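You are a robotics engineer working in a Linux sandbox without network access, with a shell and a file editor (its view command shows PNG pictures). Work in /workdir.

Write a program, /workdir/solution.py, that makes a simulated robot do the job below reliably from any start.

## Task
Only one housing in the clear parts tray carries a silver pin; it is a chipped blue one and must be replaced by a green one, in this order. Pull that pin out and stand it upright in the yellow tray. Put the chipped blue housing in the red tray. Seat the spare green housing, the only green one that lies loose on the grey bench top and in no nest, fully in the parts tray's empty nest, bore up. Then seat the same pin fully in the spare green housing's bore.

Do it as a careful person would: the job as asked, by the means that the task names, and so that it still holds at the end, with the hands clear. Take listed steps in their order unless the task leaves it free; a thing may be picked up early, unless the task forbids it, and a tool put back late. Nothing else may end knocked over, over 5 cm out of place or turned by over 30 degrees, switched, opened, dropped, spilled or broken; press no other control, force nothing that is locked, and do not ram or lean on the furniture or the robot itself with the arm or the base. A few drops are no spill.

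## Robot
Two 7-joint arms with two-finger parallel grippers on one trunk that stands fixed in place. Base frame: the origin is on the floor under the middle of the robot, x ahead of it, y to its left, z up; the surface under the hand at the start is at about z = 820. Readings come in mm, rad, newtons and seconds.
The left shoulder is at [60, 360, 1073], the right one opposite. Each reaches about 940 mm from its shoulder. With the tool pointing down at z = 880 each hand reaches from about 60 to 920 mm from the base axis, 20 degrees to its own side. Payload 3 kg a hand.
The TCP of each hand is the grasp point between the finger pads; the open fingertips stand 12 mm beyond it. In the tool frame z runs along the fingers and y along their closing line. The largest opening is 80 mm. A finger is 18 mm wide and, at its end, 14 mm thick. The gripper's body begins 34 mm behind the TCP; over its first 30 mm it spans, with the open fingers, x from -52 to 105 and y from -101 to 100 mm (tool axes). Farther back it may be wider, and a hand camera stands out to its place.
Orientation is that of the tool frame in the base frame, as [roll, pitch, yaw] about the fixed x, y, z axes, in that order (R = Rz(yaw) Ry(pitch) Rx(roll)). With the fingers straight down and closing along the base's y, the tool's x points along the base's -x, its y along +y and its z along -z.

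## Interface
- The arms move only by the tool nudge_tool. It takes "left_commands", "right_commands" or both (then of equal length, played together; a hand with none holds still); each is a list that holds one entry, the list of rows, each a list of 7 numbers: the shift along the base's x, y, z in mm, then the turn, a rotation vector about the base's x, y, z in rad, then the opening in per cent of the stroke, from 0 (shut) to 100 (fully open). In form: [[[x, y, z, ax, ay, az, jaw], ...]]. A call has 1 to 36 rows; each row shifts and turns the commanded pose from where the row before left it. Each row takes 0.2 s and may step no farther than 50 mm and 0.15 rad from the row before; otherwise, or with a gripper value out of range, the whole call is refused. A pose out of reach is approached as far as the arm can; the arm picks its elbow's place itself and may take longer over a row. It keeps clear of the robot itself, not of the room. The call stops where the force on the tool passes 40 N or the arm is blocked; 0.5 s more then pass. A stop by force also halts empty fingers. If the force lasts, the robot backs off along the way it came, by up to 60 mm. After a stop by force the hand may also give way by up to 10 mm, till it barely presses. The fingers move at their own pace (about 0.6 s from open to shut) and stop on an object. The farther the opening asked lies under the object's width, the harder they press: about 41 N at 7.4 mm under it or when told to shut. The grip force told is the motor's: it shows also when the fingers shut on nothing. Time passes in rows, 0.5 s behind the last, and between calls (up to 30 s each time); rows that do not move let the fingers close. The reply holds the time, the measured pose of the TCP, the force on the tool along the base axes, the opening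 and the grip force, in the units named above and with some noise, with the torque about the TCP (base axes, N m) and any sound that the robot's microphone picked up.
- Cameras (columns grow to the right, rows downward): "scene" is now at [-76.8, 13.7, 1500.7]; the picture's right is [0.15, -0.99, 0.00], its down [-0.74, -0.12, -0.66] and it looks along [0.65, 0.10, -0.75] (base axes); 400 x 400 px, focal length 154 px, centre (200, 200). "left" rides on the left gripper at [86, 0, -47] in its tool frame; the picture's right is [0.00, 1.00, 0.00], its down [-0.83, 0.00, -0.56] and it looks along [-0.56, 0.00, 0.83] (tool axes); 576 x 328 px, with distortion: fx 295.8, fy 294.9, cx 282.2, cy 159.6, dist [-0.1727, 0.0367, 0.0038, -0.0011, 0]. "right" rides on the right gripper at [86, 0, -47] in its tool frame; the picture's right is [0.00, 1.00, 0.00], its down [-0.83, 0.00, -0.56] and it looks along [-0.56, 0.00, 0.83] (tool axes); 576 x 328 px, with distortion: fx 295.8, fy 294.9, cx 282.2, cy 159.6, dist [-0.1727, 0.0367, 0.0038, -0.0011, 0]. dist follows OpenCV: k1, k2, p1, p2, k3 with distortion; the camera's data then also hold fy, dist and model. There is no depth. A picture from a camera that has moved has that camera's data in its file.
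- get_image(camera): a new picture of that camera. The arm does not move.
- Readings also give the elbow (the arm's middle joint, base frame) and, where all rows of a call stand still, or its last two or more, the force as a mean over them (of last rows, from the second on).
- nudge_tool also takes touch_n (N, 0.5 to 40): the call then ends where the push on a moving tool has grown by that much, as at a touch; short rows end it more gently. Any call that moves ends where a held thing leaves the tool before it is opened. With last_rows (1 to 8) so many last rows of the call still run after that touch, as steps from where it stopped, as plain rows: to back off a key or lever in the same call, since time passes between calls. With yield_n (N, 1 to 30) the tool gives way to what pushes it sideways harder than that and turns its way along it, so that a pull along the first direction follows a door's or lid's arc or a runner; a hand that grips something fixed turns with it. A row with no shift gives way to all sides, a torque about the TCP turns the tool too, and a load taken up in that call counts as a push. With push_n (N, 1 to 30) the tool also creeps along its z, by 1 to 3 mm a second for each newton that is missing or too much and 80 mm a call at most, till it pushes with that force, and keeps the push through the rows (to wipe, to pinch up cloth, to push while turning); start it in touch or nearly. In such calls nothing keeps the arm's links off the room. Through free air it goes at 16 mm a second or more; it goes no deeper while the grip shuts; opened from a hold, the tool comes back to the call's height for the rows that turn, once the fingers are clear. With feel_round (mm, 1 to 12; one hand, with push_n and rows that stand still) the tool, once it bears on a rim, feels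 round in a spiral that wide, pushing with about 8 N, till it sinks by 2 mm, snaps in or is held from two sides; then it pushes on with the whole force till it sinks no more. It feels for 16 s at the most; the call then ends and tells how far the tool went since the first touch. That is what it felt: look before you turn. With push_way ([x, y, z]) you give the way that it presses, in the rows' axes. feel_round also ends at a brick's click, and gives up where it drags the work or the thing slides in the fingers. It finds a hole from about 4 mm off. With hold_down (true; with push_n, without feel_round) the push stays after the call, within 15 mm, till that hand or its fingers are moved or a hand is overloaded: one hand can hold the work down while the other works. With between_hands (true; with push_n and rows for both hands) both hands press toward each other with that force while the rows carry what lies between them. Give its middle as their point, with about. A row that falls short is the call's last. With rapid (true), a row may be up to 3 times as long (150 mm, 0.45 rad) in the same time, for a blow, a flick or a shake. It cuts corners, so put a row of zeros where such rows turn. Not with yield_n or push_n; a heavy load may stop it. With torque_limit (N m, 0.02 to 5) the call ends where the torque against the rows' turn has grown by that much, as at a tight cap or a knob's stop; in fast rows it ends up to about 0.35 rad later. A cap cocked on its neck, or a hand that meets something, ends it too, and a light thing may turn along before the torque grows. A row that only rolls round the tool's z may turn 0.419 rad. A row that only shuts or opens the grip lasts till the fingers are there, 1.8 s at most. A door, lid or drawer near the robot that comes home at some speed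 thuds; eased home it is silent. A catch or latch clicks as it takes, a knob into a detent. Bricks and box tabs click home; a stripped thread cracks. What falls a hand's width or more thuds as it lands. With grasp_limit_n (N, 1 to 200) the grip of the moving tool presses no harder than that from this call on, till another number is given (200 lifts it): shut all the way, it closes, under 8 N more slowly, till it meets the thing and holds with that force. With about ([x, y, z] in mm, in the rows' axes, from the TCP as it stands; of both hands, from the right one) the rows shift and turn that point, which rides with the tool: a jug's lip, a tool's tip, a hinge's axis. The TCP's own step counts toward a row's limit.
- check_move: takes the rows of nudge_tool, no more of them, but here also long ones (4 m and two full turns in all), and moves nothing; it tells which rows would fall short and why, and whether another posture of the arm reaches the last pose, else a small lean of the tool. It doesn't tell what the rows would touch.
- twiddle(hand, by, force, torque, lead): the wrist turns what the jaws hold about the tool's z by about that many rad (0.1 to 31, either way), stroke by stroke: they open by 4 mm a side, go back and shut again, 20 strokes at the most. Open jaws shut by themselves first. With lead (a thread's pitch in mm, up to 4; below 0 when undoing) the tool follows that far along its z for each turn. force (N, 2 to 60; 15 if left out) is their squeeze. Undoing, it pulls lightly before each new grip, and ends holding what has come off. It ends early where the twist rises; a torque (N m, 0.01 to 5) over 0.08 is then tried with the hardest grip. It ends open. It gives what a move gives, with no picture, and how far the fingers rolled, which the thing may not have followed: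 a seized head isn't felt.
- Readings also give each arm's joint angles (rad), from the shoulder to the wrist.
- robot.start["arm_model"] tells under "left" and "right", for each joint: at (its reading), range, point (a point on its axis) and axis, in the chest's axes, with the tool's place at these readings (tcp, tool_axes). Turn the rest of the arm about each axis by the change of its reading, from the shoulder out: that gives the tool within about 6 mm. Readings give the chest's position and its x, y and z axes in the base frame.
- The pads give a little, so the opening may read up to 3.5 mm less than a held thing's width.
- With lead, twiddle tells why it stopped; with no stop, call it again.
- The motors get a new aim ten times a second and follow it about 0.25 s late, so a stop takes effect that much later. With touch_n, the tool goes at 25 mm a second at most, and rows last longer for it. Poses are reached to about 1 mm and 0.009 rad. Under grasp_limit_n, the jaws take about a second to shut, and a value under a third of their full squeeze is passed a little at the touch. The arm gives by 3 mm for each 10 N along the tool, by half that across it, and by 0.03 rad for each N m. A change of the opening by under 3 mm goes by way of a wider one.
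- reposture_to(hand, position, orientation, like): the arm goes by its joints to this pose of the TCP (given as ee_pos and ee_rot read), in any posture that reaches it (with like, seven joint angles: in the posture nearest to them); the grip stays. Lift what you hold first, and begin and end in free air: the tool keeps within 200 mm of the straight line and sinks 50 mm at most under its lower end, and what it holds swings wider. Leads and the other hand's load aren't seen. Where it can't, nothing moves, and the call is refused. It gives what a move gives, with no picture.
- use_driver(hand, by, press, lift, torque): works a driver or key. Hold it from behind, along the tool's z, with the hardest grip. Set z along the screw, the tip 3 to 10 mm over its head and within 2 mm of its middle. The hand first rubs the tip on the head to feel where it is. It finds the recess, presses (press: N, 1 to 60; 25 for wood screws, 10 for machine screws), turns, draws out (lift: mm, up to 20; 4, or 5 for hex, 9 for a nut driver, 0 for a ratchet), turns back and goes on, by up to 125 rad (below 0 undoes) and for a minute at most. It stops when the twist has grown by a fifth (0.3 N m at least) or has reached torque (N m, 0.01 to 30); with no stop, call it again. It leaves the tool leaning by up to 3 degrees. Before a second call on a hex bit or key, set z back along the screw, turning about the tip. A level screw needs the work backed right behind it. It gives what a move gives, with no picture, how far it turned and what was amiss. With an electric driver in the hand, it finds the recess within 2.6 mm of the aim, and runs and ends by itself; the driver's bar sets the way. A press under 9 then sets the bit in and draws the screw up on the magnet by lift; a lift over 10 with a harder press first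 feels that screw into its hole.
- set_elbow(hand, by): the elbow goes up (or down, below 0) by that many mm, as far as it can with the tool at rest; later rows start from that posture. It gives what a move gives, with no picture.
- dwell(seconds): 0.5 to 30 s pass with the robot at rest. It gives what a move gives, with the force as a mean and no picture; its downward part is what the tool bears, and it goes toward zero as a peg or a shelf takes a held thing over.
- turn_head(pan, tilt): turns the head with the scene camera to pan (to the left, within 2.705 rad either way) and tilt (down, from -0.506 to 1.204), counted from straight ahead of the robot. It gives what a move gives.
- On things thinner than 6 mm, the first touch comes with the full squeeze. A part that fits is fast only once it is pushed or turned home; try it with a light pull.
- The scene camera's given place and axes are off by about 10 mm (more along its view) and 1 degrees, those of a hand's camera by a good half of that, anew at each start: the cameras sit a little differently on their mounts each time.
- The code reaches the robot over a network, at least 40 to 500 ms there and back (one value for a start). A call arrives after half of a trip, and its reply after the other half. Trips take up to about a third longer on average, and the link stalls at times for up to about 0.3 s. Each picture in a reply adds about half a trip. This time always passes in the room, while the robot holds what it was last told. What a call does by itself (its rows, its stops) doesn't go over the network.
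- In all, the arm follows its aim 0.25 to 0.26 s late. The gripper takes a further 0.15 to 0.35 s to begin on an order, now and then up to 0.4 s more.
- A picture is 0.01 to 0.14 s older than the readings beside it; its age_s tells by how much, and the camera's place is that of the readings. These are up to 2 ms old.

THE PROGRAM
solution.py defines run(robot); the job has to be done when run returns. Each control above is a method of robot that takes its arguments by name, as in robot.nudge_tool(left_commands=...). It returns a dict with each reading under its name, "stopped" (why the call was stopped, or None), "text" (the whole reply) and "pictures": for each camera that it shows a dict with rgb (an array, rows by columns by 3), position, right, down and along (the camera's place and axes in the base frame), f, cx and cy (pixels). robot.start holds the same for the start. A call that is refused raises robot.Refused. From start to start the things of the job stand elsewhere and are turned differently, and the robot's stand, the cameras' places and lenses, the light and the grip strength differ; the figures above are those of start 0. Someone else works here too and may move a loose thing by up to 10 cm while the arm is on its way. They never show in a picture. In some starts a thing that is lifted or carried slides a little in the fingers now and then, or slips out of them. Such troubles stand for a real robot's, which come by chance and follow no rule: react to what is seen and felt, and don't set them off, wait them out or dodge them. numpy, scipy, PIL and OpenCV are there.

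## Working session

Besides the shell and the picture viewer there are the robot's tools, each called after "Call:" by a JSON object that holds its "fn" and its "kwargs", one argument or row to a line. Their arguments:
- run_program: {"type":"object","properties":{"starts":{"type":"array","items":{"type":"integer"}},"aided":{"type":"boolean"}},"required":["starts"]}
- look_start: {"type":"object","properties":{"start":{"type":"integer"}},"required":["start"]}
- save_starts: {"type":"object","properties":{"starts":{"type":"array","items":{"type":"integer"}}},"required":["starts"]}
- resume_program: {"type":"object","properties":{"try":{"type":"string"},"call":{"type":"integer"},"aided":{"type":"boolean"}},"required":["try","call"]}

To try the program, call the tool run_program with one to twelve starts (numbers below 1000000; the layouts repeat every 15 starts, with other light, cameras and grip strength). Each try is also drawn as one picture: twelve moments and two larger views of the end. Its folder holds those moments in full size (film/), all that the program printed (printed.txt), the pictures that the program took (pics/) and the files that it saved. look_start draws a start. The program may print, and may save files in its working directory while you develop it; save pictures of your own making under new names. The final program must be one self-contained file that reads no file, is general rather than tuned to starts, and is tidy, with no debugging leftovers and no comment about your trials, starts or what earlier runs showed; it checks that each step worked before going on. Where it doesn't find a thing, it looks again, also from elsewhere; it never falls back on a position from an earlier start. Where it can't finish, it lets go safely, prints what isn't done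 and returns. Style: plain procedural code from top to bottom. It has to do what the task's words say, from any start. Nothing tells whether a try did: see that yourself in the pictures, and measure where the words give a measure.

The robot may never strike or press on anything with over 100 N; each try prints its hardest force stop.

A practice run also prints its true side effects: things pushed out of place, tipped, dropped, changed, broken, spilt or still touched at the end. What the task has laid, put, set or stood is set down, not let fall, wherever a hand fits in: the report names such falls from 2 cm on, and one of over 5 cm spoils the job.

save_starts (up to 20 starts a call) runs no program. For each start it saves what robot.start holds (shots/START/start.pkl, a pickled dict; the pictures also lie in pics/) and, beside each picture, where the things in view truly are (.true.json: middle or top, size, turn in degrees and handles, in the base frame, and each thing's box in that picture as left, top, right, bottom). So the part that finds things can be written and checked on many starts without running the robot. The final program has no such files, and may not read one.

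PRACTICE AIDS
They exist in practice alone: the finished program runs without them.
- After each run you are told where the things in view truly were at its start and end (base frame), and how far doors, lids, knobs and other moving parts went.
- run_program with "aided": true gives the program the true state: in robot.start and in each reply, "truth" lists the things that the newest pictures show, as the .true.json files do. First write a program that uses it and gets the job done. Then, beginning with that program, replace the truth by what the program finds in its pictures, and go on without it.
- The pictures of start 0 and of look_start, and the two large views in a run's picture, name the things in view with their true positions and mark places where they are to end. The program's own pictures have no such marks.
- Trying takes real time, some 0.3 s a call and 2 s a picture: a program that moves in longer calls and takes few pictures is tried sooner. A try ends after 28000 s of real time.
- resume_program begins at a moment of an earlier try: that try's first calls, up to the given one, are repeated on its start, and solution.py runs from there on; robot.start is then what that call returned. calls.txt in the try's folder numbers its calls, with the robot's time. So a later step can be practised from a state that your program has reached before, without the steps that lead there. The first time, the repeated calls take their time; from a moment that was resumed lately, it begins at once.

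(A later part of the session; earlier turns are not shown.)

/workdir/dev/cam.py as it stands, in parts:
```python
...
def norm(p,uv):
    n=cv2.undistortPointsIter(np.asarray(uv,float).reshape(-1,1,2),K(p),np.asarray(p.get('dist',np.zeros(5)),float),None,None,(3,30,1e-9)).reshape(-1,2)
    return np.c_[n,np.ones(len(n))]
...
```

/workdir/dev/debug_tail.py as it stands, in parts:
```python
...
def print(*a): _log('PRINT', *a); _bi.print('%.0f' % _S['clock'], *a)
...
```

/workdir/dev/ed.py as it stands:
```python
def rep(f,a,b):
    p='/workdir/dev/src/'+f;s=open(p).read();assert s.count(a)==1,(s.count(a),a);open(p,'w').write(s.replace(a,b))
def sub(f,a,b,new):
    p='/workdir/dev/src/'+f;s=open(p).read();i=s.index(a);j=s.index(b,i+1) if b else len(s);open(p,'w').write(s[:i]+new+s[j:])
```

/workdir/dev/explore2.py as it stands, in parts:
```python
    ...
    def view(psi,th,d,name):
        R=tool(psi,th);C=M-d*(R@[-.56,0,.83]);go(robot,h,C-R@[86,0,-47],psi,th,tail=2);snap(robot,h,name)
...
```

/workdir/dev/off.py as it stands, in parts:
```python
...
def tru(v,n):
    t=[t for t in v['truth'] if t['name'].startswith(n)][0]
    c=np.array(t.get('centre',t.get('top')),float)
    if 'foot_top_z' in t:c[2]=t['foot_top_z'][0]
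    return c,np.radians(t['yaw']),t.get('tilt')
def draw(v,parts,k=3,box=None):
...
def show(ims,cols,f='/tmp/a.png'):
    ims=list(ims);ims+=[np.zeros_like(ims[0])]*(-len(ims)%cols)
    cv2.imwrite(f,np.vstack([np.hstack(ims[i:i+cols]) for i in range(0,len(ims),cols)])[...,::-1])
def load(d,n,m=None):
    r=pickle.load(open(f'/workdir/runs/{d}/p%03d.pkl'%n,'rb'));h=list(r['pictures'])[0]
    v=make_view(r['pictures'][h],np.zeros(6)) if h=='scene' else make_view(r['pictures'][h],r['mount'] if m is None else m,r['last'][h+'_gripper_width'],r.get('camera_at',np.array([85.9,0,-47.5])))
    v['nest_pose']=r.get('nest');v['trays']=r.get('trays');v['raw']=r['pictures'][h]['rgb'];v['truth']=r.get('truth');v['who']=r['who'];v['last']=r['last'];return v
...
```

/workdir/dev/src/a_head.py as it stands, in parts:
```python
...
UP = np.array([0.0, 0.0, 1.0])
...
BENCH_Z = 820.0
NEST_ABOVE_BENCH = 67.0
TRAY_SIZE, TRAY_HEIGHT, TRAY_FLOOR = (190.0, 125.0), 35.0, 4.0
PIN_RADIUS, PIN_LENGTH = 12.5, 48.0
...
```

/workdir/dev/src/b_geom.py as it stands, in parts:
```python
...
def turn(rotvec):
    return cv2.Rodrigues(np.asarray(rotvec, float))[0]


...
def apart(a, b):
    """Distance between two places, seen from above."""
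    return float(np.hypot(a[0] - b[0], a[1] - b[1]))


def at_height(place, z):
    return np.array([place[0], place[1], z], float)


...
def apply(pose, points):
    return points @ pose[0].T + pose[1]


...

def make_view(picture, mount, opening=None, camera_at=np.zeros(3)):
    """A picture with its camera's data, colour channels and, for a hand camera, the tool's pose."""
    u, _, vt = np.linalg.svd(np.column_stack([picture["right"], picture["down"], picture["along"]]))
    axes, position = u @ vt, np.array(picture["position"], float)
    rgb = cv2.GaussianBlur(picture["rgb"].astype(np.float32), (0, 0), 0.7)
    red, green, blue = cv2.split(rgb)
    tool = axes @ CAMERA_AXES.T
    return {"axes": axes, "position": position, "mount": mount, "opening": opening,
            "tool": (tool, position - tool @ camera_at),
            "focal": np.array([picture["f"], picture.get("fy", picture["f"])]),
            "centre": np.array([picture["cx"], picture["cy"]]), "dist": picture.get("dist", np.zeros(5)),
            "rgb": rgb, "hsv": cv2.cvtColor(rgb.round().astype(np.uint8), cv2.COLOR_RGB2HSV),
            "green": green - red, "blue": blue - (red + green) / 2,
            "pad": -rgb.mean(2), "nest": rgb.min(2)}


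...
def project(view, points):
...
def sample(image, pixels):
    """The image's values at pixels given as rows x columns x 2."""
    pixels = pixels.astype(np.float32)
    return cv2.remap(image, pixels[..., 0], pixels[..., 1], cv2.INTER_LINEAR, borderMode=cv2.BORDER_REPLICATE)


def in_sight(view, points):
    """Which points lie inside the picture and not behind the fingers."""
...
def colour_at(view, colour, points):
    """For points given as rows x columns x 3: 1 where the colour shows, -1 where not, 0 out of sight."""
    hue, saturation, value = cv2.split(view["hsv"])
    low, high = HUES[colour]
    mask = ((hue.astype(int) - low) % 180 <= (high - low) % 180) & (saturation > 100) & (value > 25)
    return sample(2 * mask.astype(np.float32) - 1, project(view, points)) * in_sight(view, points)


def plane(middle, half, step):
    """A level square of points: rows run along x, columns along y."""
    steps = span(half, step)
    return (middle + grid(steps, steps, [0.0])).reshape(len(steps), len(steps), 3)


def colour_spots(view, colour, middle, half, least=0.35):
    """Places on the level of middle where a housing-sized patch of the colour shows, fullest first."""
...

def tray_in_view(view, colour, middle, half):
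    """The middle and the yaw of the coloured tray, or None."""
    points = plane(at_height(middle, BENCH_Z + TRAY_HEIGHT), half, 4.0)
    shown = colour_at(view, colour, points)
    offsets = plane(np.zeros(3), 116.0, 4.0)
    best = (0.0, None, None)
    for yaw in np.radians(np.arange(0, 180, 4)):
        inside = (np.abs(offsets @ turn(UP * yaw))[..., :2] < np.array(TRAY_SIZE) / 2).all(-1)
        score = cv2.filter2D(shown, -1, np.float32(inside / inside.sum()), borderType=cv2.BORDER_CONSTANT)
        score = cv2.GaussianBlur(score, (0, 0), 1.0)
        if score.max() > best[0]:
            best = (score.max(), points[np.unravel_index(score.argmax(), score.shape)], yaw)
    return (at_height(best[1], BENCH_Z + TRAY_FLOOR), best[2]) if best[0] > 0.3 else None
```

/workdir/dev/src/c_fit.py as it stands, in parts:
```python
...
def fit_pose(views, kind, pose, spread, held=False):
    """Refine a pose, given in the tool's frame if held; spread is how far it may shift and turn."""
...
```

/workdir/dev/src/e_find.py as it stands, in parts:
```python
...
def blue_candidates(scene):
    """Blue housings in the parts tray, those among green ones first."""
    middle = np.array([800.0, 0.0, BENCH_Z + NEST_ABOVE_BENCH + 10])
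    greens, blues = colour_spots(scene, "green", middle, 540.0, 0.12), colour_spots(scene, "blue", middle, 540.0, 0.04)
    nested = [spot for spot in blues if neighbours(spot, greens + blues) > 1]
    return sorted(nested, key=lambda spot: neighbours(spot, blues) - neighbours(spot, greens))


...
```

```bash
cd /workdir/dev; python3 - <<'E'
from ed import *
rep('b_geom.py','''    rgb = cv2.GaussianBlur(picture["rgb"].astype(np.float32), (0, 0), 0.7)
''','''    rgb = white_balanced(cv2.GaussianBlur(picture["rgb"].astype(np.float32), (0, 0), 0.7))
''')
rep('b_geom.py','''def make_view(''','''def white_balanced(rgb):
    pixels = rgb[::3, ::3].reshape(-1, 3)
    greyish = pixels[(pixels.min(1) > 0.68 * pixels.max(1)) & (pixels.max(1) > 60) & (pixels.max(1) < 245)]
    cast = np.median(greyish / greyish.mean(1, keepdims=True), 0) if len(greyish) else np.ones(3)
    return np.minimum(rgb / cast, 255).astype(np.float32)


def make_view(''')
rep('b_geom.py','''    shown = colour_at(view, colour, points)
''','''    shown = colour_at(view, colour, points) * on_open_bench(points)
''')
rep('b_geom.py','''def tray_in_view(''','''def on_open_bench(points):
    return (points[..., 0] > OPEN_BENCH_X[0]) & (points[..., 0] < OPEN_BENCH_X[1])


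def tray_in_view(''')
rep('a_head.py','NEST_ABOVE_BENCH = 67.0\n','OPEN_BENCH_X = (190.0, 740.0)\nNEST_ABOVE_BENCH = 67.0\n')
E
cat > t_scene.py <<'E'
exec(open('off.py').read())
import re
rows=[]
for d in sorted(glob.glob('/workdir/runs/01[0-9]_*')+glob.glob('/workdir/runs/008_*')+glob.glob('/workdir/runs/0[2-9][0-9]_*')):
    d=d.split('/')[-1]
    if not os.path.exists(f'/workdir/runs/{d}/p001.pkl'): continue
    v=load(d,1)
    if not v['truth']: continue
    Ny=tru(v,'chipped')[0][1]
    pts=plane(np.array([800.0, 0.0, 897.]),540.,3.);disc=cv2.getStructuringElement(cv2.MORPH_ELLIPSE,(21,21)).astype(np.float32)
    sh=cv2.GaussianBlur(cv2.filter2D(np.maximum(colour_at(v,'blue',pts),0),-1,disc/disc.sum()),(0,0),1.5)
    near=np.linalg.norm(pts-(871,Ny,897),axis=2)<70
    c=blue_candidates(v);r=[sh[near].max(),apart(c[0],(871,Ny))]
    for col,n in (('yellow','hold'),('red','reject')):
        t=tray_in_view(v,col,np.array([480.,0,820]),560.);r.append(apart(t[0],tru(v,n)[0]) if t else 999)
    g=[s for s in colour_spots(v,'green',np.array([371.,0,830]),420.,.1) if 200<s[0]<700 and s[1]<Ny+380]
    r+=[apart(g[0],tru(v,'spare')[0]) if g else 999,len(g)]
    rows.append(r)
    if r[0]<.15 or max(r[1:5])>65: print(d,np.array(r))
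rows=np.array(rows);print(len(rows),rows.min(0),rows.mean(0),rows.max(0))
E
python3 t_scene.py
```

```text
011_start18 [ 0.14 32.8  15.26 35.85 28.46  1.  ]
011_start26 [ 0.13 57.07 39.56 34.71 31.26  1.  ]
013_start26 [ 0.15 54.13 39.56 34.71 31.26  1.  ]
35 [0.13 1.   6.71 3.61 4.47 1.  ] [ 0.36 29.92 19.3  22.13 16.97  1.  ] [ 0.55 60.54 39.56 38.64 31.26  1.  ]
```

```bash
cd /workdir/dev; cat >> off.py <<'E'
import re
def drops(pattern='01[23]_*'):
    out=[]
    for d in sorted(glob.glob('/workdir/runs/'+pattern)):
        d=d.split('/')[-1];L=open(f'/workdir/runs/{d}/log.txt').read().split('\n')
        for k,l in enumerate(L):
            if l.startswith('DROP'):
                kind=l.split()[1];t=eval(l[l.index('['):])[0]
                num=lambda ls:[int(re.search(r'PIC (\d+)',x).group(1)) for x in ls if 'PIC' in x and 'over_bench' not in x]
                out.append((d,kind,t,num(L[:k])[-1:]+num(L[k:])[:2]))
    return out
E
cat > /tmp/t.py <<'E'
exec(open('off.py').read())
def ground(p): 
    return np.where(p[...,0]>720,890.,822.)
def lying_pin_spots(view, middle, level, half=180.0):
    step=1.5
    points=plane(at_height(middle,level+PIN_RADIUS),half,step)
    image=np.log(sample(view['rgb'],project(view,points))+25)
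    image=cv2.GaussianBlur(image,(0,0),0.7)
    seen=in_sight(view,points.reshape(-1,3)).reshape(points.shape[:2])
    gx,gy=[cv2.Sobel(image,-1,*o)/8 for o in ((0,1),(1,0))]
    offsets=plane(np.zeros(3),33.0,step)
    best,yaws=np.zeros(seen.shape),np.zeros(seen.shape)
    for yaw in np.radians(np.arange(0,180,7.5)):
        along=np.linalg.norm(gx*np.cos(yaw)+gy*np.sin(yaw),axis=2);across=np.linalg.norm(gy*np.cos(yaw)-gx*np.sin(yaw),axis=2)
        ends,flanks=[np.float32(seen*np.maximum(a-b,0)/(a+b+0.04)) for a,b in ((along,across),(across,along))]
        u,v,_=np.moveaxis(offsets@turn(UP*yaw),-1,0)
        def mean(image,k): return cv2.filter2D(image,-1,np.float32(k/k.sum()))
        ends_,flanks_=[cv2.dilate(i,np.ones((3,3))) for i in (ends,flanks)]
        parts=[mean(ends_,(abs(u-s*24.5)<1)&(abs(v)<9)) for s in (1,-1)]+[mean(flanks_,(abs(v-s*12.5)<1)&(abs(u)<20)) for s in (1,-1)]
        parts.append(mean(flanks-ends,(abs(u)<19)&(abs(v)<10)))
        score=np.prod(np.maximum(parts,0),0)**.2
        yaws[score>best]=yaw;best=np.maximum(best,score)
    out=[]
    for _ in range(5):
        i=np.unravel_index(best.argmax(),best.shape);out.append((best[i],points[i],yaws[i]));best[np.linalg.norm(points-points[i],axis=2)<20]=0
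    return out
for d,kind,t,ns in drops():
    if kind!='pin' or t['tilt']<50: continue
    c=np.array(t['centre'])
    for n in ns:
        v=load(d,n);t0=time.time()
        s=lying_pin_spots(v,v['position'],890 if c[0]>720 else 822)
        print(d,n,'off %3.0f'%apart(v['position'],c),'h %3.0f'%(v['position'][2]-c[2]),' '.join('%.2f/%3.0f'%(a,apart(p,c)) for a,p,y in s),'%.0f'%np.degrees(s[0][2]),t['yaw'],'%.1fs'%(time.time()-t0))
E
python3 /tmp/t.py
```

```text
013_start15 7 off  25 h 241 0.75/123 0.71/  1 0.66/122 0.66/ 72 0.63/ 42 0 -155.0 1.6s
013_start15 8 off   7 h 221 0.76/119 0.69/  2 0.68/ 65 0.65/119 0.64/110 0 -155.0 1.6s
013_start15 9 off   9 h 182 0.75/117 0.70/  2 0.69/ 66 0.64/117 0.64/ 91 0 -155.0 1.6s
013_start16 7 off  64 h 306 0.75/  3 0.51/153 0.47/238 0.45/240 0.45/162 82 173.0 1.8s
013_start16 8 off   7 h 222 0.70/  1 0.57/111 0.53/132 0.50/110 0.46/146 82 173.0 1.8s
013_start16 9 off   6 h 181 0.71/  2 0.52/150 0.51/218 0.46/189 0.43/ 22 82 173.0 1.8s
013_start18 17 off 117 h 171 0.56/159 0.54/174 0.48/171 0.47/192 0.44/152 0 -71.0 1.7s
013_start18 18 off   7 h 221 0.60/ 57 0.60/111 0.59/  3 0.59/134 0.57/108 0 -71.0 1.8s
013_start18 19 off   8 h 181 0.61/ 57 0.60/  1 0.59/133 0.58/ 72 0.56/ 43 0 -71.0 1.6s
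013_start20 7 off  42 h 240 0.75/129 0.74/  2 0.68/ 73 0.64/124 0.62/120 0 72.0 1.7s
013_start20 8 off   6 h 221 0.77/129 0.74/  2 0.68/ 70 0.65/120 0.62/ 85 0 72.0 1.7s
013_start20 9 off   6 h 182 0.73/  1 0.70/ 67 0.65/118 0.64/ 85 0.60/183 165 72.0 1.6s
013_start24 7 off  17 h 306 0.69/  2 0.61/ 78 0.43/ 83 0.42/152 0.41/161 150 -121.0 1.9s
013_start24 8 off   6 h 223 0.72/  1 0.57/ 85 0.48/ 72 0.41/170 0.39/204 150 -121.0 1.8s
013_start24 9 off   7 h 182 0.70/  1 0.57/ 82 0.48/178 0.43/157 0.41/ 70 150 -121.0 1.8s
013_start29 7 off  57 h 306 0.73/  3 0.58/141 0.53/225 0.50/125 0.49/215 90 -178.0 1.8s
013_start29 8 off   5 h 221 0.68/  1 0.55/118 0.55/ 19 0.53/133 0.50/137 90 -178.0 1.8s
013_start29 9 off   8 h 182 0.68/  1 0.54/ 20 0.52/135 0.52/240 0.51/255 90 -178.0 1.6s
```

```bash
cd /workdir/dev; python3 - <<'E'
s=open('/tmp/t.py').read()
open('/tmp/pinspots.py','w').write(s[:s.index('for d,kind,t,ns in drops()')])
E
cat > /tmp/t.py <<'E'
exec(open('/tmp/pinspots.py').read())
ims=[]
for d,kind,t,ns in drops():
    if kind!='pin' or t['tilt']<50: continue
    c=np.array(t['centre'])
    V=[load(d,n) for n in ns]
    for vs in (V[1:2],[V[1],V[0]]):
        s=lying_pin_spots(vs[0],vs[0]['position'],890 if c[0]>720 else 822);o=[]
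        for a,p,y in s:
            rot=turn(UP*y)@turn([0,np.pi/2,0])
            pose,q=fit_pose(vs,'pin',(rot,p-rot[:,2]*24),[3,3,5,.1,.1,.1])
            m=apply(pose,UP*24)
            o.append('%.2f/%3.0f z%+.0f'%(q,apart(m,c),m[2]-c[2]))
            if len(vs)==2 and (apart(m,c)<5 or q>.7) and len(ims)<12: ims.append(draw(vs[0],[('pin',pose)],3,90))
        print(d,len(vs),' | '.join(o))
show(ims,6)
E
python3 /tmp/t.py
```

```text
013_start15 1 0.77/129 z-20 | 0.73/  0 z+1 | 0.85/ 70 z-15 | 0.86/125 z-15 | 0.65/108 z+5
013_start15 2 0.74/123 z-8 | 0.83/  1 z-0 | 0.75/ 67 z-14 | 0.77/127 z-16 | 0.73/108 z+4
013_start16 1 0.86/  1 z-1 | 0.49/110 z-1 | 0.69/131 z+1 | 0.55/106 z+1 | 0.25/145 z+4
013_start16 2 0.83/  2 z-0 | 0.49/111 z-2 | 0.48/130 z+3 | 0.54/106 z+2 | 0.31/145 z+2
013_start18 1 0.66/ 56 z+9 | 0.44/105 z+20 | 0.48/  3 z+1 | 0.71/133 z+13 | 0.56/113 z-0
013_start18 2 0.66/ 56 z+9 | 0.36/111 z+11 | 0.32/  3 z+6 | 0.50/135 z+10 | 0.56/113 z-0
013_start20 1 0.71/128 z+1 | 0.93/  1 z+1 | 0.86/ 70 z-5 | 0.81/127 z-18 | 0.51/ 86 z-3
013_start20 2 0.50/124 z+7 | 0.90/  1 z+1 | 0.74/ 73 z-18 | 0.75/129 z-20 | 0.49/ 85 z+0
013_start24 1 0.88/  1 z+0 | 0.64/ 88 z-8 | 0.43/ 70 z+8 | 0.20/170 z-1 | 0.48/208 z-6
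013_start24 2 0.91/  2 z+0 | 0.59/ 88 z-9 | 0.51/ 73 z-0 | 0.22/155 z+24 | 0.42/207 z-6
013_start29 1 0.90/  1 z+0 | 0.52/110 z+14 | 0.46/ 20 z+14 | 0.40/134 z-4 | 0.58/136 z-0
013_start29 2 0.82/  1 z-0 | 0.41/120 z-4 | 0.35/ 21 z-0 | 0.41/133 z-3 | 0.40/132 z+6
```

View /tmp/a.png

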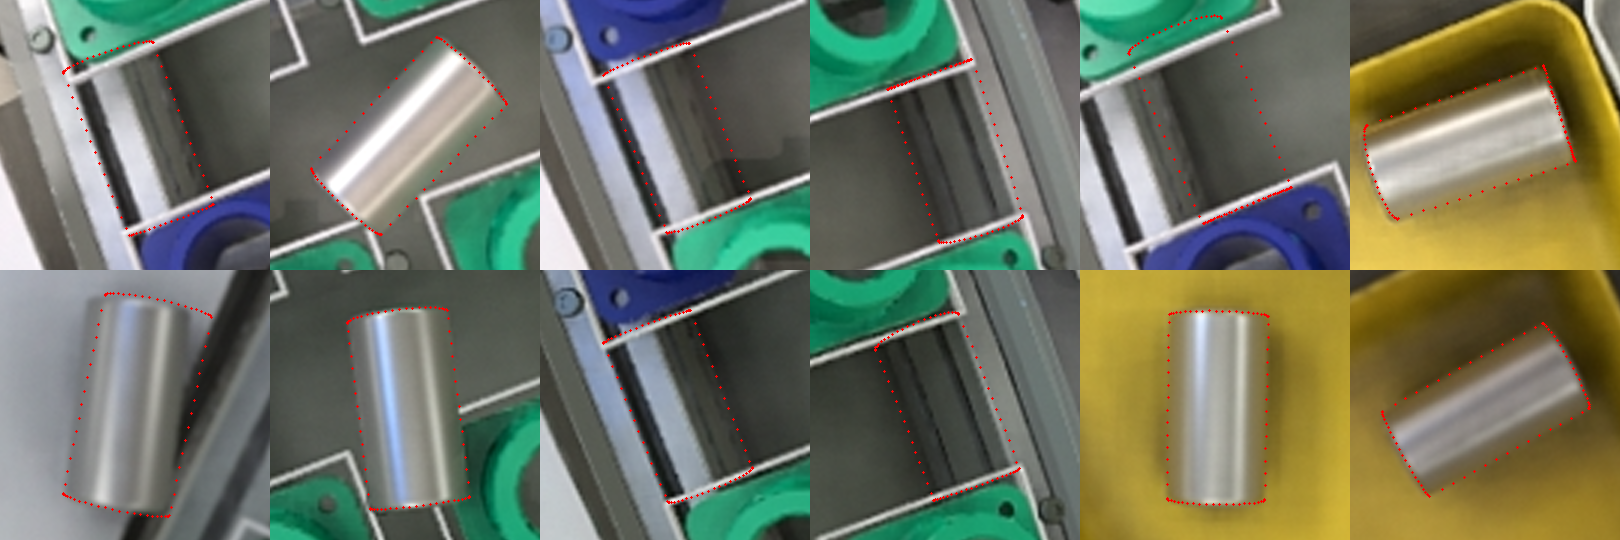

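```bash
cd /workdir/dev; ls -la . src; cat build.sh; cat src/a_head.py src/b_geom.py src/c_fit.py
```

```text
.:
total 144
drwxr-xr-x 3 agent agent 4096 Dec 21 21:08 .
drwxr-xr-x 7 agent agent 4096 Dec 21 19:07 ..
-rw-r--r-- 1 agent agent 2567 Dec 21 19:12 base.py
-rwxr-xr-x 1 agent agent  326 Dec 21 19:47 build.sh
-rw-r--r-- 1 agent agent 1719 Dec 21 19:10 cam.py
-rw-r--r-- 1 agent agent 3479 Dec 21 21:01 debug_tail.py
-rw-r--r-- 1 agent agent  278 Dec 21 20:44 ed.py
-rw-r--r-- 1 agent agent 7364 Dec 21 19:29 explore2.py
-rw-r--r-- 1 agent agent 1872 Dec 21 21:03 h_collect.py
-rw-r--r-- 1 agent agent 2045 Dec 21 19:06 kin.py
-rwxr-xr-x 1 agent agent  260 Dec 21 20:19 lg.sh
-rw-r--r-- 1 agent agent 1713 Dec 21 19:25 m.pkl
-rw-r--r-- 1 agent agent 2686 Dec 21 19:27 m2.pkl
-rw-r--r-- 1 agent agent  761 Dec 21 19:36 m3.pkl
-rw-r--r-- 1 agent agent  747 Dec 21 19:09 mont.py
-rw-r--r-- 1 agent agent 2488 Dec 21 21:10 off.py
-rw-r--r-- 1 agent agent  469 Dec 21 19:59 res.py
-rw-r--r-- 1 agent agent  635 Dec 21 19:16 slide.py
drwxr-xr-x 2 agent agent 4096 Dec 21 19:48 src
-rw-r--r-- 1 agent agent 1145 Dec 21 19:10 t1.py
-rw-r--r-- 1 agent agent 1232 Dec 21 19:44 t10.py
-rw-r--r-- 1 agent agent  614 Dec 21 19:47 t11.py
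-rw-r--r-- 1 agent agent  895 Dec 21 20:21 t12.py
-rw-r--r-- 1 agent agent 1819 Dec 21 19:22 t2.py
-rw-r--r-- 1 agent agent 4190 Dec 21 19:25 t3.py
-rw-r--r-- 1 agent agent 4159 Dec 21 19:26 t4.py
-rw-r--r-- 1 agent agent 1275 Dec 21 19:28 t5.py
-rw-r--r-- 1 agent agent  768 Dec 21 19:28 t6.py
-rw-r--r-- 1 agent agent  898 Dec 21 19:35 t7.py
-rw-r--r-- 1 agent agent 1317 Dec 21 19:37 t8.py
-rw-r--r-- 1 agent agent 1653 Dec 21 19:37 t9.py
-rw-r--r-- 1 agent agent 1171 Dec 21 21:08 t_scene.py
-rw-r--r-- 1 agent agent 1398 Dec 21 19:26 vis.py

src:
total 60
drwxr-xr-x 2 agent agent  4096 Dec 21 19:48 .
drwxr-xr-x 3 agent agent  4096 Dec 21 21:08 ..
-rw-r--r-- 1 agent agent  1691 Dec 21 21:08 a_head.py
-rw-r--r-- 1 agent agent  7475 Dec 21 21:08 b_geom.py
-rw-r--r-- 1 agent agent  9046 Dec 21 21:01 c_fit.py
-rw-r--r-- 1 agent agent  6812 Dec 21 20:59 d_move.py
-rw-r--r-- 1 agent agent  5084 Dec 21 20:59 e_find.py
-rw-r--r-- 1 agent agent 10257 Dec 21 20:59 f_job.py
#!/bin/sh
cd /workdir/dev; cat src/*.py > /workdir/solution.py
[ "$1" = final ] || cat debug_tail.py >> /workdir/solution.py
[ -n "$2" ] && cat "$2" >> /workdir/solution.py
python3 -m pyflakes /workdir/solution.py 2>/dev/null; python3 -c "import ast;ast.parse(open('/workdir/solution.py').read())"; wc -l /workdir/solution.py
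"""Replace the chipped blue housing in the parts tray by the spare green one, and move its pin over.

The nest lies at the edge of reach, so the hand works leaning, with its camera on the far side looking
straight down. Parts are measured by fitting their outlines to the hand camera's pictures, where they
lie and again in the fingers. Lengths are in mm, angles in rad, places in the base frame. A pose is a
pair (rotation matrix, position); a part's own origin is the middle of its foot.
"""
import cv2
import numpy as np
from scipy.optimize import least_squares
from scipy.spatial.transform import Rotation

UP = np.array([0.0, 0.0, 1.0])
LEVEL = np.eye(3)

# The bench and the things on it.
BENCH_Z = 820.0
OPEN_BENCH_X = (190.0, 740.0)
NEST_ABOVE_BENCH = 67.0
TRAY_SIZE, TRAY_HEIGHT, TRAY_FLOOR = (190.0, 125.0), 35.0, 4.0
PIN_RADIUS, PIN_LENGTH = 12.5, 48.0
FLANGE_HALF, FLANGE_CORNER, FLANGE_TOP = (28.85, 23.85), 8.0, 5.0
BOSS_RADIUS = {"green": 20.15, "blue": 18.1}
HEIGHT = {"green": 20.0, "blue": 23.0, "pin": PIN_LENGTH}
BORE_RADIUS = (13.6, 13.1)
NEST_HALF, NEST_RIM = (31.4, 26.4), 3.8
HUES = {"green": (68, 92), "blue": (108, 130), "yellow": (18, 34), "red": (172, 8)}

# The robot.
CAMERA_AXES = Rotation.from_euler("xyz", [-34.2, 0.0, 90.0], degrees=True).as_matrix()
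MOUNT_SPREAD = np.array([4.0, 4.0, 4.0, 0.008, 0.008, 0.008])
SIDE = {"left": 1, "right": -1}
SHOULDER = np.array([60.0, 360.0, 1073.0])
PARK = np.array([400.0, 540.0, 1130.0])
ELBOW_UP = [0.3, 0.3, 0.0, 2.1, 0.0, 0.5, -3.0]
LEAN = np.radians(29)
TRAVEL_Z, CARRY_Z = 975.0, 930.0
GRIP_HEIGHT = {"green": 21.5, "blue": 23.0, "pin": 40.0}
GRIP_WIDTH = {"green": 39.3, "blue": 35.5, "pin": 24.3}
ATTEMPTS = 5


# ---------------------------------------------------------------- geometry

def turn(rotvec):
    return cv2.Rodrigues(np.asarray(rotvec, float))[0]


def unit(v):
    return v / np.maximum(np.linalg.norm(v, axis=-1, keepdims=True), 1e-9)


def apart(a, b):
    """Distance between two places, seen from above."""
    return float(np.hypot(a[0] - b[0], a[1] - b[1]))


def at_height(place, z):
    return np.array([place[0], place[1], z], float)


def outward(heading):
    return np.array([np.cos(heading), np.sin(heading), 0.0])


def nearest_angle(angle, to, period=2 * np.pi):
    return to + (angle - to + period / 2) % period - period / 2


def yaw_of(rot):
    return float(np.arctan2(rot[1, 0], rot[0, 0]))


def tilt_of(rot):
    return float(np.arccos(np.clip(rot[2, 2], -1, 1)))


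def apply(pose, points):
    return points @ pose[0].T + pose[1]


def compose(a, b):
    return a[0] @ b[0], apply(a, b[1])


def invert(pose):
    return pose[0].T, -pose[0].T @ pose[1]


def grid(*axes):
    return np.stack(np.meshgrid(*axes, indexing="ij"), -1).reshape(-1, len(axes))


def span(half, step):
    return np.linspace(-half, half, 2 * round(half / step) + 1)


def circle(radius, z, count=48):
    a = np.linspace(0, 2 * np.pi, count, endpoint=False)
    return np.c_[radius * np.cos(a), radius * np.sin(a), np.full(count, z)]


def rounded_box(half, radius, z):
    arcs = []
    for k, signs in enumerate(((1, 1), (-1, 1), (-1, -1), (1, -1))):
        a = (k + np.linspace(0, 1, 5)) * np.pi / 2
        arcs.append(signs * (np.array(half) - radius) + radius * np.c_[np.cos(a), np.sin(a)])
    loop = np.vstack([np.vstack([arc, np.linspace(arc[-1], arcs[(k + 1) % 4][0], 14)[1:-1]])
                      for k, arc in enumerate(arcs)])
    return np.c_[loop, np.full(len(loop), z)]


def in_hull(corners, points):
    hull = cv2.convexHull(corners.astype(np.float32))[:, 0]
    side = np.roll(hull, -1, 0) - hull
    inward = np.c_[-side[:, 1], side[:, 0]]
    return (points @ inward.T >= (hull * inward).sum(1)).all(-1)


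# ---------------------------------------------------------------- pictures

def white_balanced(rgb):
    pixels = rgb[::3, ::3].reshape(-1, 3)
    greyish = pixels[(pixels.min(1) > 0.68 * pixels.max(1)) & (pixels.max(1) > 60) & (pixels.max(1) < 245)]
    cast = np.median(greyish / greyish.mean(1, keepdims=True), 0) if len(greyish) else np.ones(3)
    return np.minimum(rgb / cast, 255).astype(np.float32)


def make_view(picture, mount, opening=None, camera_at=np.zeros(3)):
    """A picture with its camera's data, colour channels and, for a hand camera, the tool's pose."""
    u, _, vt = np.linalg.svd(np.column_stack([picture["right"], picture["down"], picture["along"]]))
    axes, position = u @ vt, np.array(picture["position"], float)
    rgb = white_balanced(cv2.GaussianBlur(picture["rgb"].astype(np.float32), (0, 0), 0.7))
    red, green, blue = cv2.split(rgb)
    tool = axes @ CAMERA_AXES.T
    return {"axes": axes, "position": position, "mount": mount, "opening": opening,
            "tool": (tool, position - tool @ camera_at),
            "focal": np.array([picture["f"], picture.get("fy", picture["f"])]),
            "centre": np.array([picture["cx"], picture["cy"]]), "dist": picture.get("dist", np.zeros(5)),
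            "rgb": rgb, "hsv": cv2.cvtColor(rgb.round().astype(np.uint8), cv2.COLOR_RGB2HSV),
            "green": green - red, "blue": blue - (red + green) / 2,
            "pad": -rgb.mean(2), "nest": rgb.min(2)}


def eye(view):
    """The camera's pose, corrected by what is known about its mount."""
    return view["axes"] @ turn(view["mount"][3:]), view["position"] + view["axes"] @ view["mount"][:3]


def flatten(view, points):
    """Where points fall in a picture without distortion, of focal length 1."""
    axes, place = eye(view)
    q = (points - place) @ axes
    return q[..., :2] / np.maximum(q[..., 2:], 1.0)


def project(view, points):
    q = flatten(view, points)
    x, y = q[..., 0], q[..., 1]
    k1, k2, p1, p2, k3 = view["dist"]
    r = x * x + y * y
    gain = 1 + r * (k1 + r * (k2 + r * k3))
    bent = np.stack([x * gain + 2 * p1 * x * y + p2 * (r + 2 * x * x),
                     y * gain + p1 * (r + 2 * y * y) + 2 * p2 * x * y], -1)
    return np.clip(bent * view["focal"] + view["centre"], -9999, 9999)


def sample(image, pixels):
    """The image's values at pixels given as rows x columns x 2."""
    pixels = pixels.astype(np.float32)
    return cv2.remap(image, pixels[..., 0], pixels[..., 1], cv2.INTER_LINEAR, borderMode=cv2.BORDER_REPLICATE)


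def in_sight(view, points):
    """Which points lie inside the picture and not behind the fingers."""
    pixels = project(view, points)
    seen = ((pixels > 3) & (pixels < np.array(view["rgb"].shape[1::-1]) - 4)).all(-1)
    if view["opening"] is not None:
        spots = flatten(view, points)
        for profile in ([(-1, 13), (16, 13), (-1, -9), (16, -9)], [(6, -6), (20, -6), (10, -40), (30, -40)]):
            for side in (1, -1):
                finger = [(x, side * (view["opening"] / 2 + y), z) for x in (-11, 11) for y, z in profile]
                seen &= ~in_hull(flatten(view, apply(view["tool"], np.array(finger))), spots)
    return seen


def colour_at(view, colour, points):
    """For points given as rows x columns x 3: 1 where the colour shows, -1 where not, 0 out of sight."""
    hue, saturation, value = cv2.split(view["hsv"])
    low, high = HUES[colour]
    mask = ((hue.astype(int) - low) % 180 <= (high - low) % 180) & (saturation > 100) & (value > 25)
    return sample(2 * mask.astype(np.float32) - 1, project(view, points)) * in_sight(view, points)


def plane(middle, half, step):
    """A level square of points: rows run along x, columns along y."""
    steps = span(half, step)
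    return (middle + grid(steps, steps, [0.0])).reshape(len(steps), len(steps), 3)


def colour_spots(view, colour, middle, half, least=0.35):
    """Places on the level of middle where a housing-sized patch of the colour shows, fullest first."""
    points = plane(middle, half, 3.0)
    disc = cv2.getStructuringElement(cv2.MORPH_ELLIPSE, (21, 21)).astype(np.float32)
    share = cv2.filter2D(np.maximum(colour_at(view, colour, points), 0), -1, disc / disc.sum())
    share = cv2.GaussianBlur(share, (0, 0), 1.5)
    spots = []
    while share.max() > least:
        spot = points[np.unravel_index(share.argmax(), share.shape)]
        share[np.linalg.norm(points - spot, axis=2) < 52] = 0
        spots.append(spot)
    return spots


def on_open_bench(points):
    return (points[..., 0] > OPEN_BENCH_X[0]) & (points[..., 0] < OPEN_BENCH_X[1])


def tray_in_view(view, colour, middle, half):
    """The middle and the yaw of the coloured tray, or None."""
    points = plane(at_height(middle, BENCH_Z + TRAY_HEIGHT), half, 4.0)
    shown = colour_at(view, colour, points) * on_open_bench(points)
    offsets = plane(np.zeros(3), 116.0, 4.0)
    best = (0.0, None, None)
    for yaw in np.radians(np.arange(0, 180, 4)):
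        inside = (np.abs(offsets @ turn(UP * yaw))[..., :2] < np.array(TRAY_SIZE) / 2).all(-1)
        score = cv2.filter2D(shown, -1, np.float32(inside / inside.sum()), borderType=cv2.BORDER_CONSTANT)
        score = cv2.GaussianBlur(score, (0, 0), 1.0)
        if score.max() > best[0]:
            best = (score.max(), points[np.unravel_index(score.argmax(), score.shape)], yaw)
    return (at_height(best[1], BENCH_Z + TRAY_FLOOR), best[2]) if best[0] > 0.3 else None


# ---------------------------------------------------------------- fitting outlines

def housing_loops(kind):
    top = HEIGHT[kind]
    return [rounded_box(FLANGE_HALF, FLANGE_CORNER, 1.2), rounded_box(FLANGE_HALF, FLANGE_CORNER, FLANGE_TOP),
            circle(BOSS_RADIUS[kind], FLANGE_TOP), circle(BOSS_RADIUS[kind], top - 0.4),
            circle(BORE_RADIUS[0], top - 0.7), circle(BORE_RADIUS[1], 1.2)]


LOOPS = {"green": housing_loops("green"), "blue": housing_loops("blue"),
         "pin": [circle(PIN_RADIUS, 1.0), circle(PIN_RADIUS, PIN_LENGTH - 0.4)],
         "seated pin": [circle(PIN_RADIUS, HEIGHT["blue"] + 2.0), circle(PIN_RADIUS, PIN_LENGTH - 0.4)],
         "nest": [rounded_box(NEST_HALF, 2.0, NEST_RIM)]}


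def normals_of(curve, closed=True):
    along = np.roll(curve, -1, 0) - np.roll(curve, 1, 0) if closed else np.gradient(curve, axis=0)
    return unit(np.c_[along[:, 1], -along[:, 0]])


def covers(loops, spots):
    """Which spots of a flat picture a part covers, given its loops in that picture."""
    covered = in_hull(np.vstack(loops[:2]), spots)
    if len(loops) > 2:
        covered |= in_hull(np.vstack(loops[2:4]), spots)
        covered &= ~(in_hull(loops[4], spots) & in_hull(loops[5], spots))
    return covered


def pad_outline(view, pose):
    """The borders between a black finger pad and the light finger or the background."""
    lines = [np.linspace(a, b, 10) for a, b in (((8.8, 9.3, -3.5), (8.8, 9.3, 7.0)),
                                                ((8.8, 2.5, 9.4), (8.8, 7.0, 9.4)),
                                                ((6.3, 8.1, -6.0), (1.8, 8.1, -6.0)))]
    points = np.vstack(lines)
    normals = np.vstack([normals_of(project(view, apply(pose, line)), False) for line in lines])
    away = project(view, apply(pose, points)) - project(view, apply(pose, np.array([8.8, 3.0, 0.0])))
    return points, normals * np.sign((normals * away).sum(1, keepdims=True))


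def outline(view, kind, pose):
    """The points of a part, in its own frame, that should show as edges, and their outward normals."""
    if kind == "pad":
        return pad_outline(view, pose)
    loops = [flatten(view, apply(pose, loop)) for loop in LOOPS[kind]]
    points, spots = np.vstack(LOOPS[kind]), np.vstack(loops)
    normals = np.vstack([normals_of(loop) for loop in loops])
    if kind == "nest":
        side = np.ones(len(points))
    else:
        close, wide = [covers(loops, spots - gap * normals) * 1.0 - covers(loops, spots + gap * normals)
                       for gap in (0.0006, 0.008)]
        side = close * (close == wide)
    if kind.endswith("pin"):
        seen_from = apply(invert(pose), eye(view)[1])
        side[:len(side) // 2] *= kind == "pin"
        side[(points[:, 2] > PIN_LENGTH - 2) & (seen_from[2] > PIN_LENGTH)] = 1
        off_axis = np.hypot(*seen_from[:2])
        for way in (1, -1) if off_axis > 1.5 * PIN_RADIUS else ():
            flank = outward(np.arctan2(seen_from[1], seen_from[0]) + way * np.arccos(PIN_RADIUS / off_axis))
            line = PIN_RADIUS * flank + np.outer(np.linspace(points[0, 2] + 2, PIN_LENGTH - 4, 14), UP)
            points, side = np.vstack([points, line]), np.r_[side, np.ones(len(line))]
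            normals = np.vstack([normals, normals_of(flatten(view, apply(pose, line)), False)])
    keep = (side != 0) & in_sight(view, apply(pose, points))
    return points[keep], normals[keep] * side[keep, None]


def edge_strength(view, kind, pixels, normals):
    """How strongly the kind's edge shows at the pixels: a colour step, any step, or a white line."""
    if kind == "nest":
        inner, middle, outer = [sample(view[kind], pixels + gap * normals) for gap in (-2, 0, 2)]
        return middle - (inner + outer) / 2
    image = view["rgb"] if kind.endswith("pin") else view[kind]
    step = sample(image, pixels - 0.75 * normals) - sample(image, pixels + 0.75 * normals)
    return np.linalg.norm(step, axis=-1) if kind.endswith("pin") else step


def find_edges(view, kind, pixels, normals, reach):
    """The best edge along each normal within reach (pixels), and a weight for it."""
    offsets = span(reach + 0.5, 0.5)
    strength = edge_strength(view, kind, pixels[:, None] + offsets[:, None] * normals[:, None], normals[:, None])
    inner = strength[:, 1:-1]
    score = inner * (inner >= strength[:, 2:]) * (inner > strength[:, :-2]) * np.exp(-(offsets[1:-1] / reach) ** 2)
    best, each = score.argmax(1) + 1, np.arange(len(pixels))
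    a, b, c = strength[each, best - 1], strength[each, best], strength[each, best + 1]
    shift = offsets[best] + 0.5 * np.clip(0.5 * (a - c) / np.minimum(a - 2 * b + c, -1e-6), -1, 1)
    inside = ((pixels > 3) & (pixels < np.array(view["rgb"].shape[1::-1]) - 4)).all(1)
    return pixels + shift[:, None] * normals, inside * (score.max(1) > 2.5) * np.sqrt(np.clip(b / 16, 0, 1))


def shift_scores(view, kind, pose, shifts):
    """How well the part's outline meets edges after each of the shifts, from 0 to 1."""
    points, normals = outline(view, kind, pose)
    if len(points) < 10:
        return np.zeros(len(shifts))
    strength = edge_strength(view, kind, project(view, apply(pose, points) + shifts[:, None]), normals)
    return (np.maximum(strength, 0) / (np.abs(strength) + 12)).mean(1)


def fit(views, parts, guess, spread, reaches=(4.0, 2.5, 1.5)):
    """Adjust numbers till the outlines of parts(view, numbers), a list of (kind, pose), meet the edges.

    Returns the numbers and the share of the outlines that lies on an edge.
    """
    numbers = guess = np.array(guess, float)

    def misses(trial):
        placed = [parts(view, trial) for view in views]
        return np.concatenate([((project(views[v], apply(placed[v][k][1], points)) - edges) * normals).sum(1)
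                               for v, k, points, normals, edges, _ in marks])

    for reach in reaches:
        marks = []
        for v, view in enumerate(views):
            for k, (kind, pose) in enumerate(parts(view, numbers)):
                points, normals = outline(view, kind, pose)
                if len(points):
                    found = find_edges(view, kind, project(view, apply(pose, points)), normals, reach)
                    marks.append((v, k, points, normals, *found))
        if not marks:
            return numbers, 0.0
        weights = np.concatenate([mark[-1] for mark in marks])
        numbers = least_squares(lambda trial: np.r_[misses(trial) * weights, 0.3 * (trial - guess) / spread],
                                numbers, loss="cauchy", f_scale=reach / 4, x_scale=spread, max_nfev=12).x
    return numbers, float(np.sum(weights * (np.abs(misses(numbers)) < 0.9)) / max(len(weights), 30))


def fit_pose(views, kind, pose, spread, held=False):
    """Refine a pose, given in the tool's frame if held; spread is how far it may shift and turn."""
    pivot = UP * HEIGHT.get(kind, 0.0) / 2

    def moved(numbers):
        rot = turn(numbers[3:]) @ pose[0]
        return rot, apply(pose, pivot) + numbers[:3] - rot @ pivot

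    def parts(view, numbers):
        return [(kind, compose(view["tool"], moved(numbers)) if held else moved(numbers))]

    numbers, quality = fit(views, parts, np.zeros(6), np.array(spread, float))
    return moved(numbers), quality


def fit_standing(views, kind, place, reach, yaws=(0.0,), rise=0.01, tilt=1e-4):
    """The pose and quality of an upright part within reach of the place, starting from the best of the yaws."""
    shifts = grid(span(reach, 1.0), span(reach, 1.0), [0.0])
    scores = np.array([sum(shift_scores(view, kind, (turn(UP * yaw), place), shifts) for view in views)
                       for yaw in yaws])
    y, s = np.unravel_index(scores.argmax(), scores.shape)
    return fit_pose(views, kind, (turn(UP * yaws[y]), place + shifts[s]), [5, 5, rise, tilt, tilt, 0.2])


def pads(view):
    half = view["opening"] / 2
    return [("pad", compose(view["tool"], (np.diag([1.0, side, 1.0]), np.array([0.0, side * half, 0.0]))))
            for side in (1, -1)]


def calibrate(views, housings=()):
    """Fit the mount that the views share to the fingers and to green housings that stand on one level.

    Returns that level and the quality of the fit.
    """
    mount = views[0]["mount"]
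    if not housings:
        mount[:] = 0
        shifts = grid(span(15.0, 1.0), span(15.0, 1.0), span(26.0, 2.0))
        scores = sum(shift_scores(view, *pad, -shifts @ view["axes"].T) for view in views for pad in pads(view))
        mount[:3] = shifts[scores.argmax()]

    def parts(view, numbers):
        mount[:] = numbers[:6]
        standing = [("green", (turn(UP * yaw), np.array([x, y, numbers[6]])))
                    for x, y, yaw in numbers[7:].reshape(-1, 3)]
        return pads(view) + standing

    guess = np.r_[mount, BENCH_Z + NEST_ABOVE_BENCH, [n for rot, pos in housings for n in (*pos[:2], yaw_of(rot))]]
    numbers, quality = fit(views, parts, guess, np.r_[MOUNT_SPREAD, 5.0, [5.0, 5.0, 0.2] * len(housings)])
    mount[:] = numbers[:6]
    return numbers[6], quality
```

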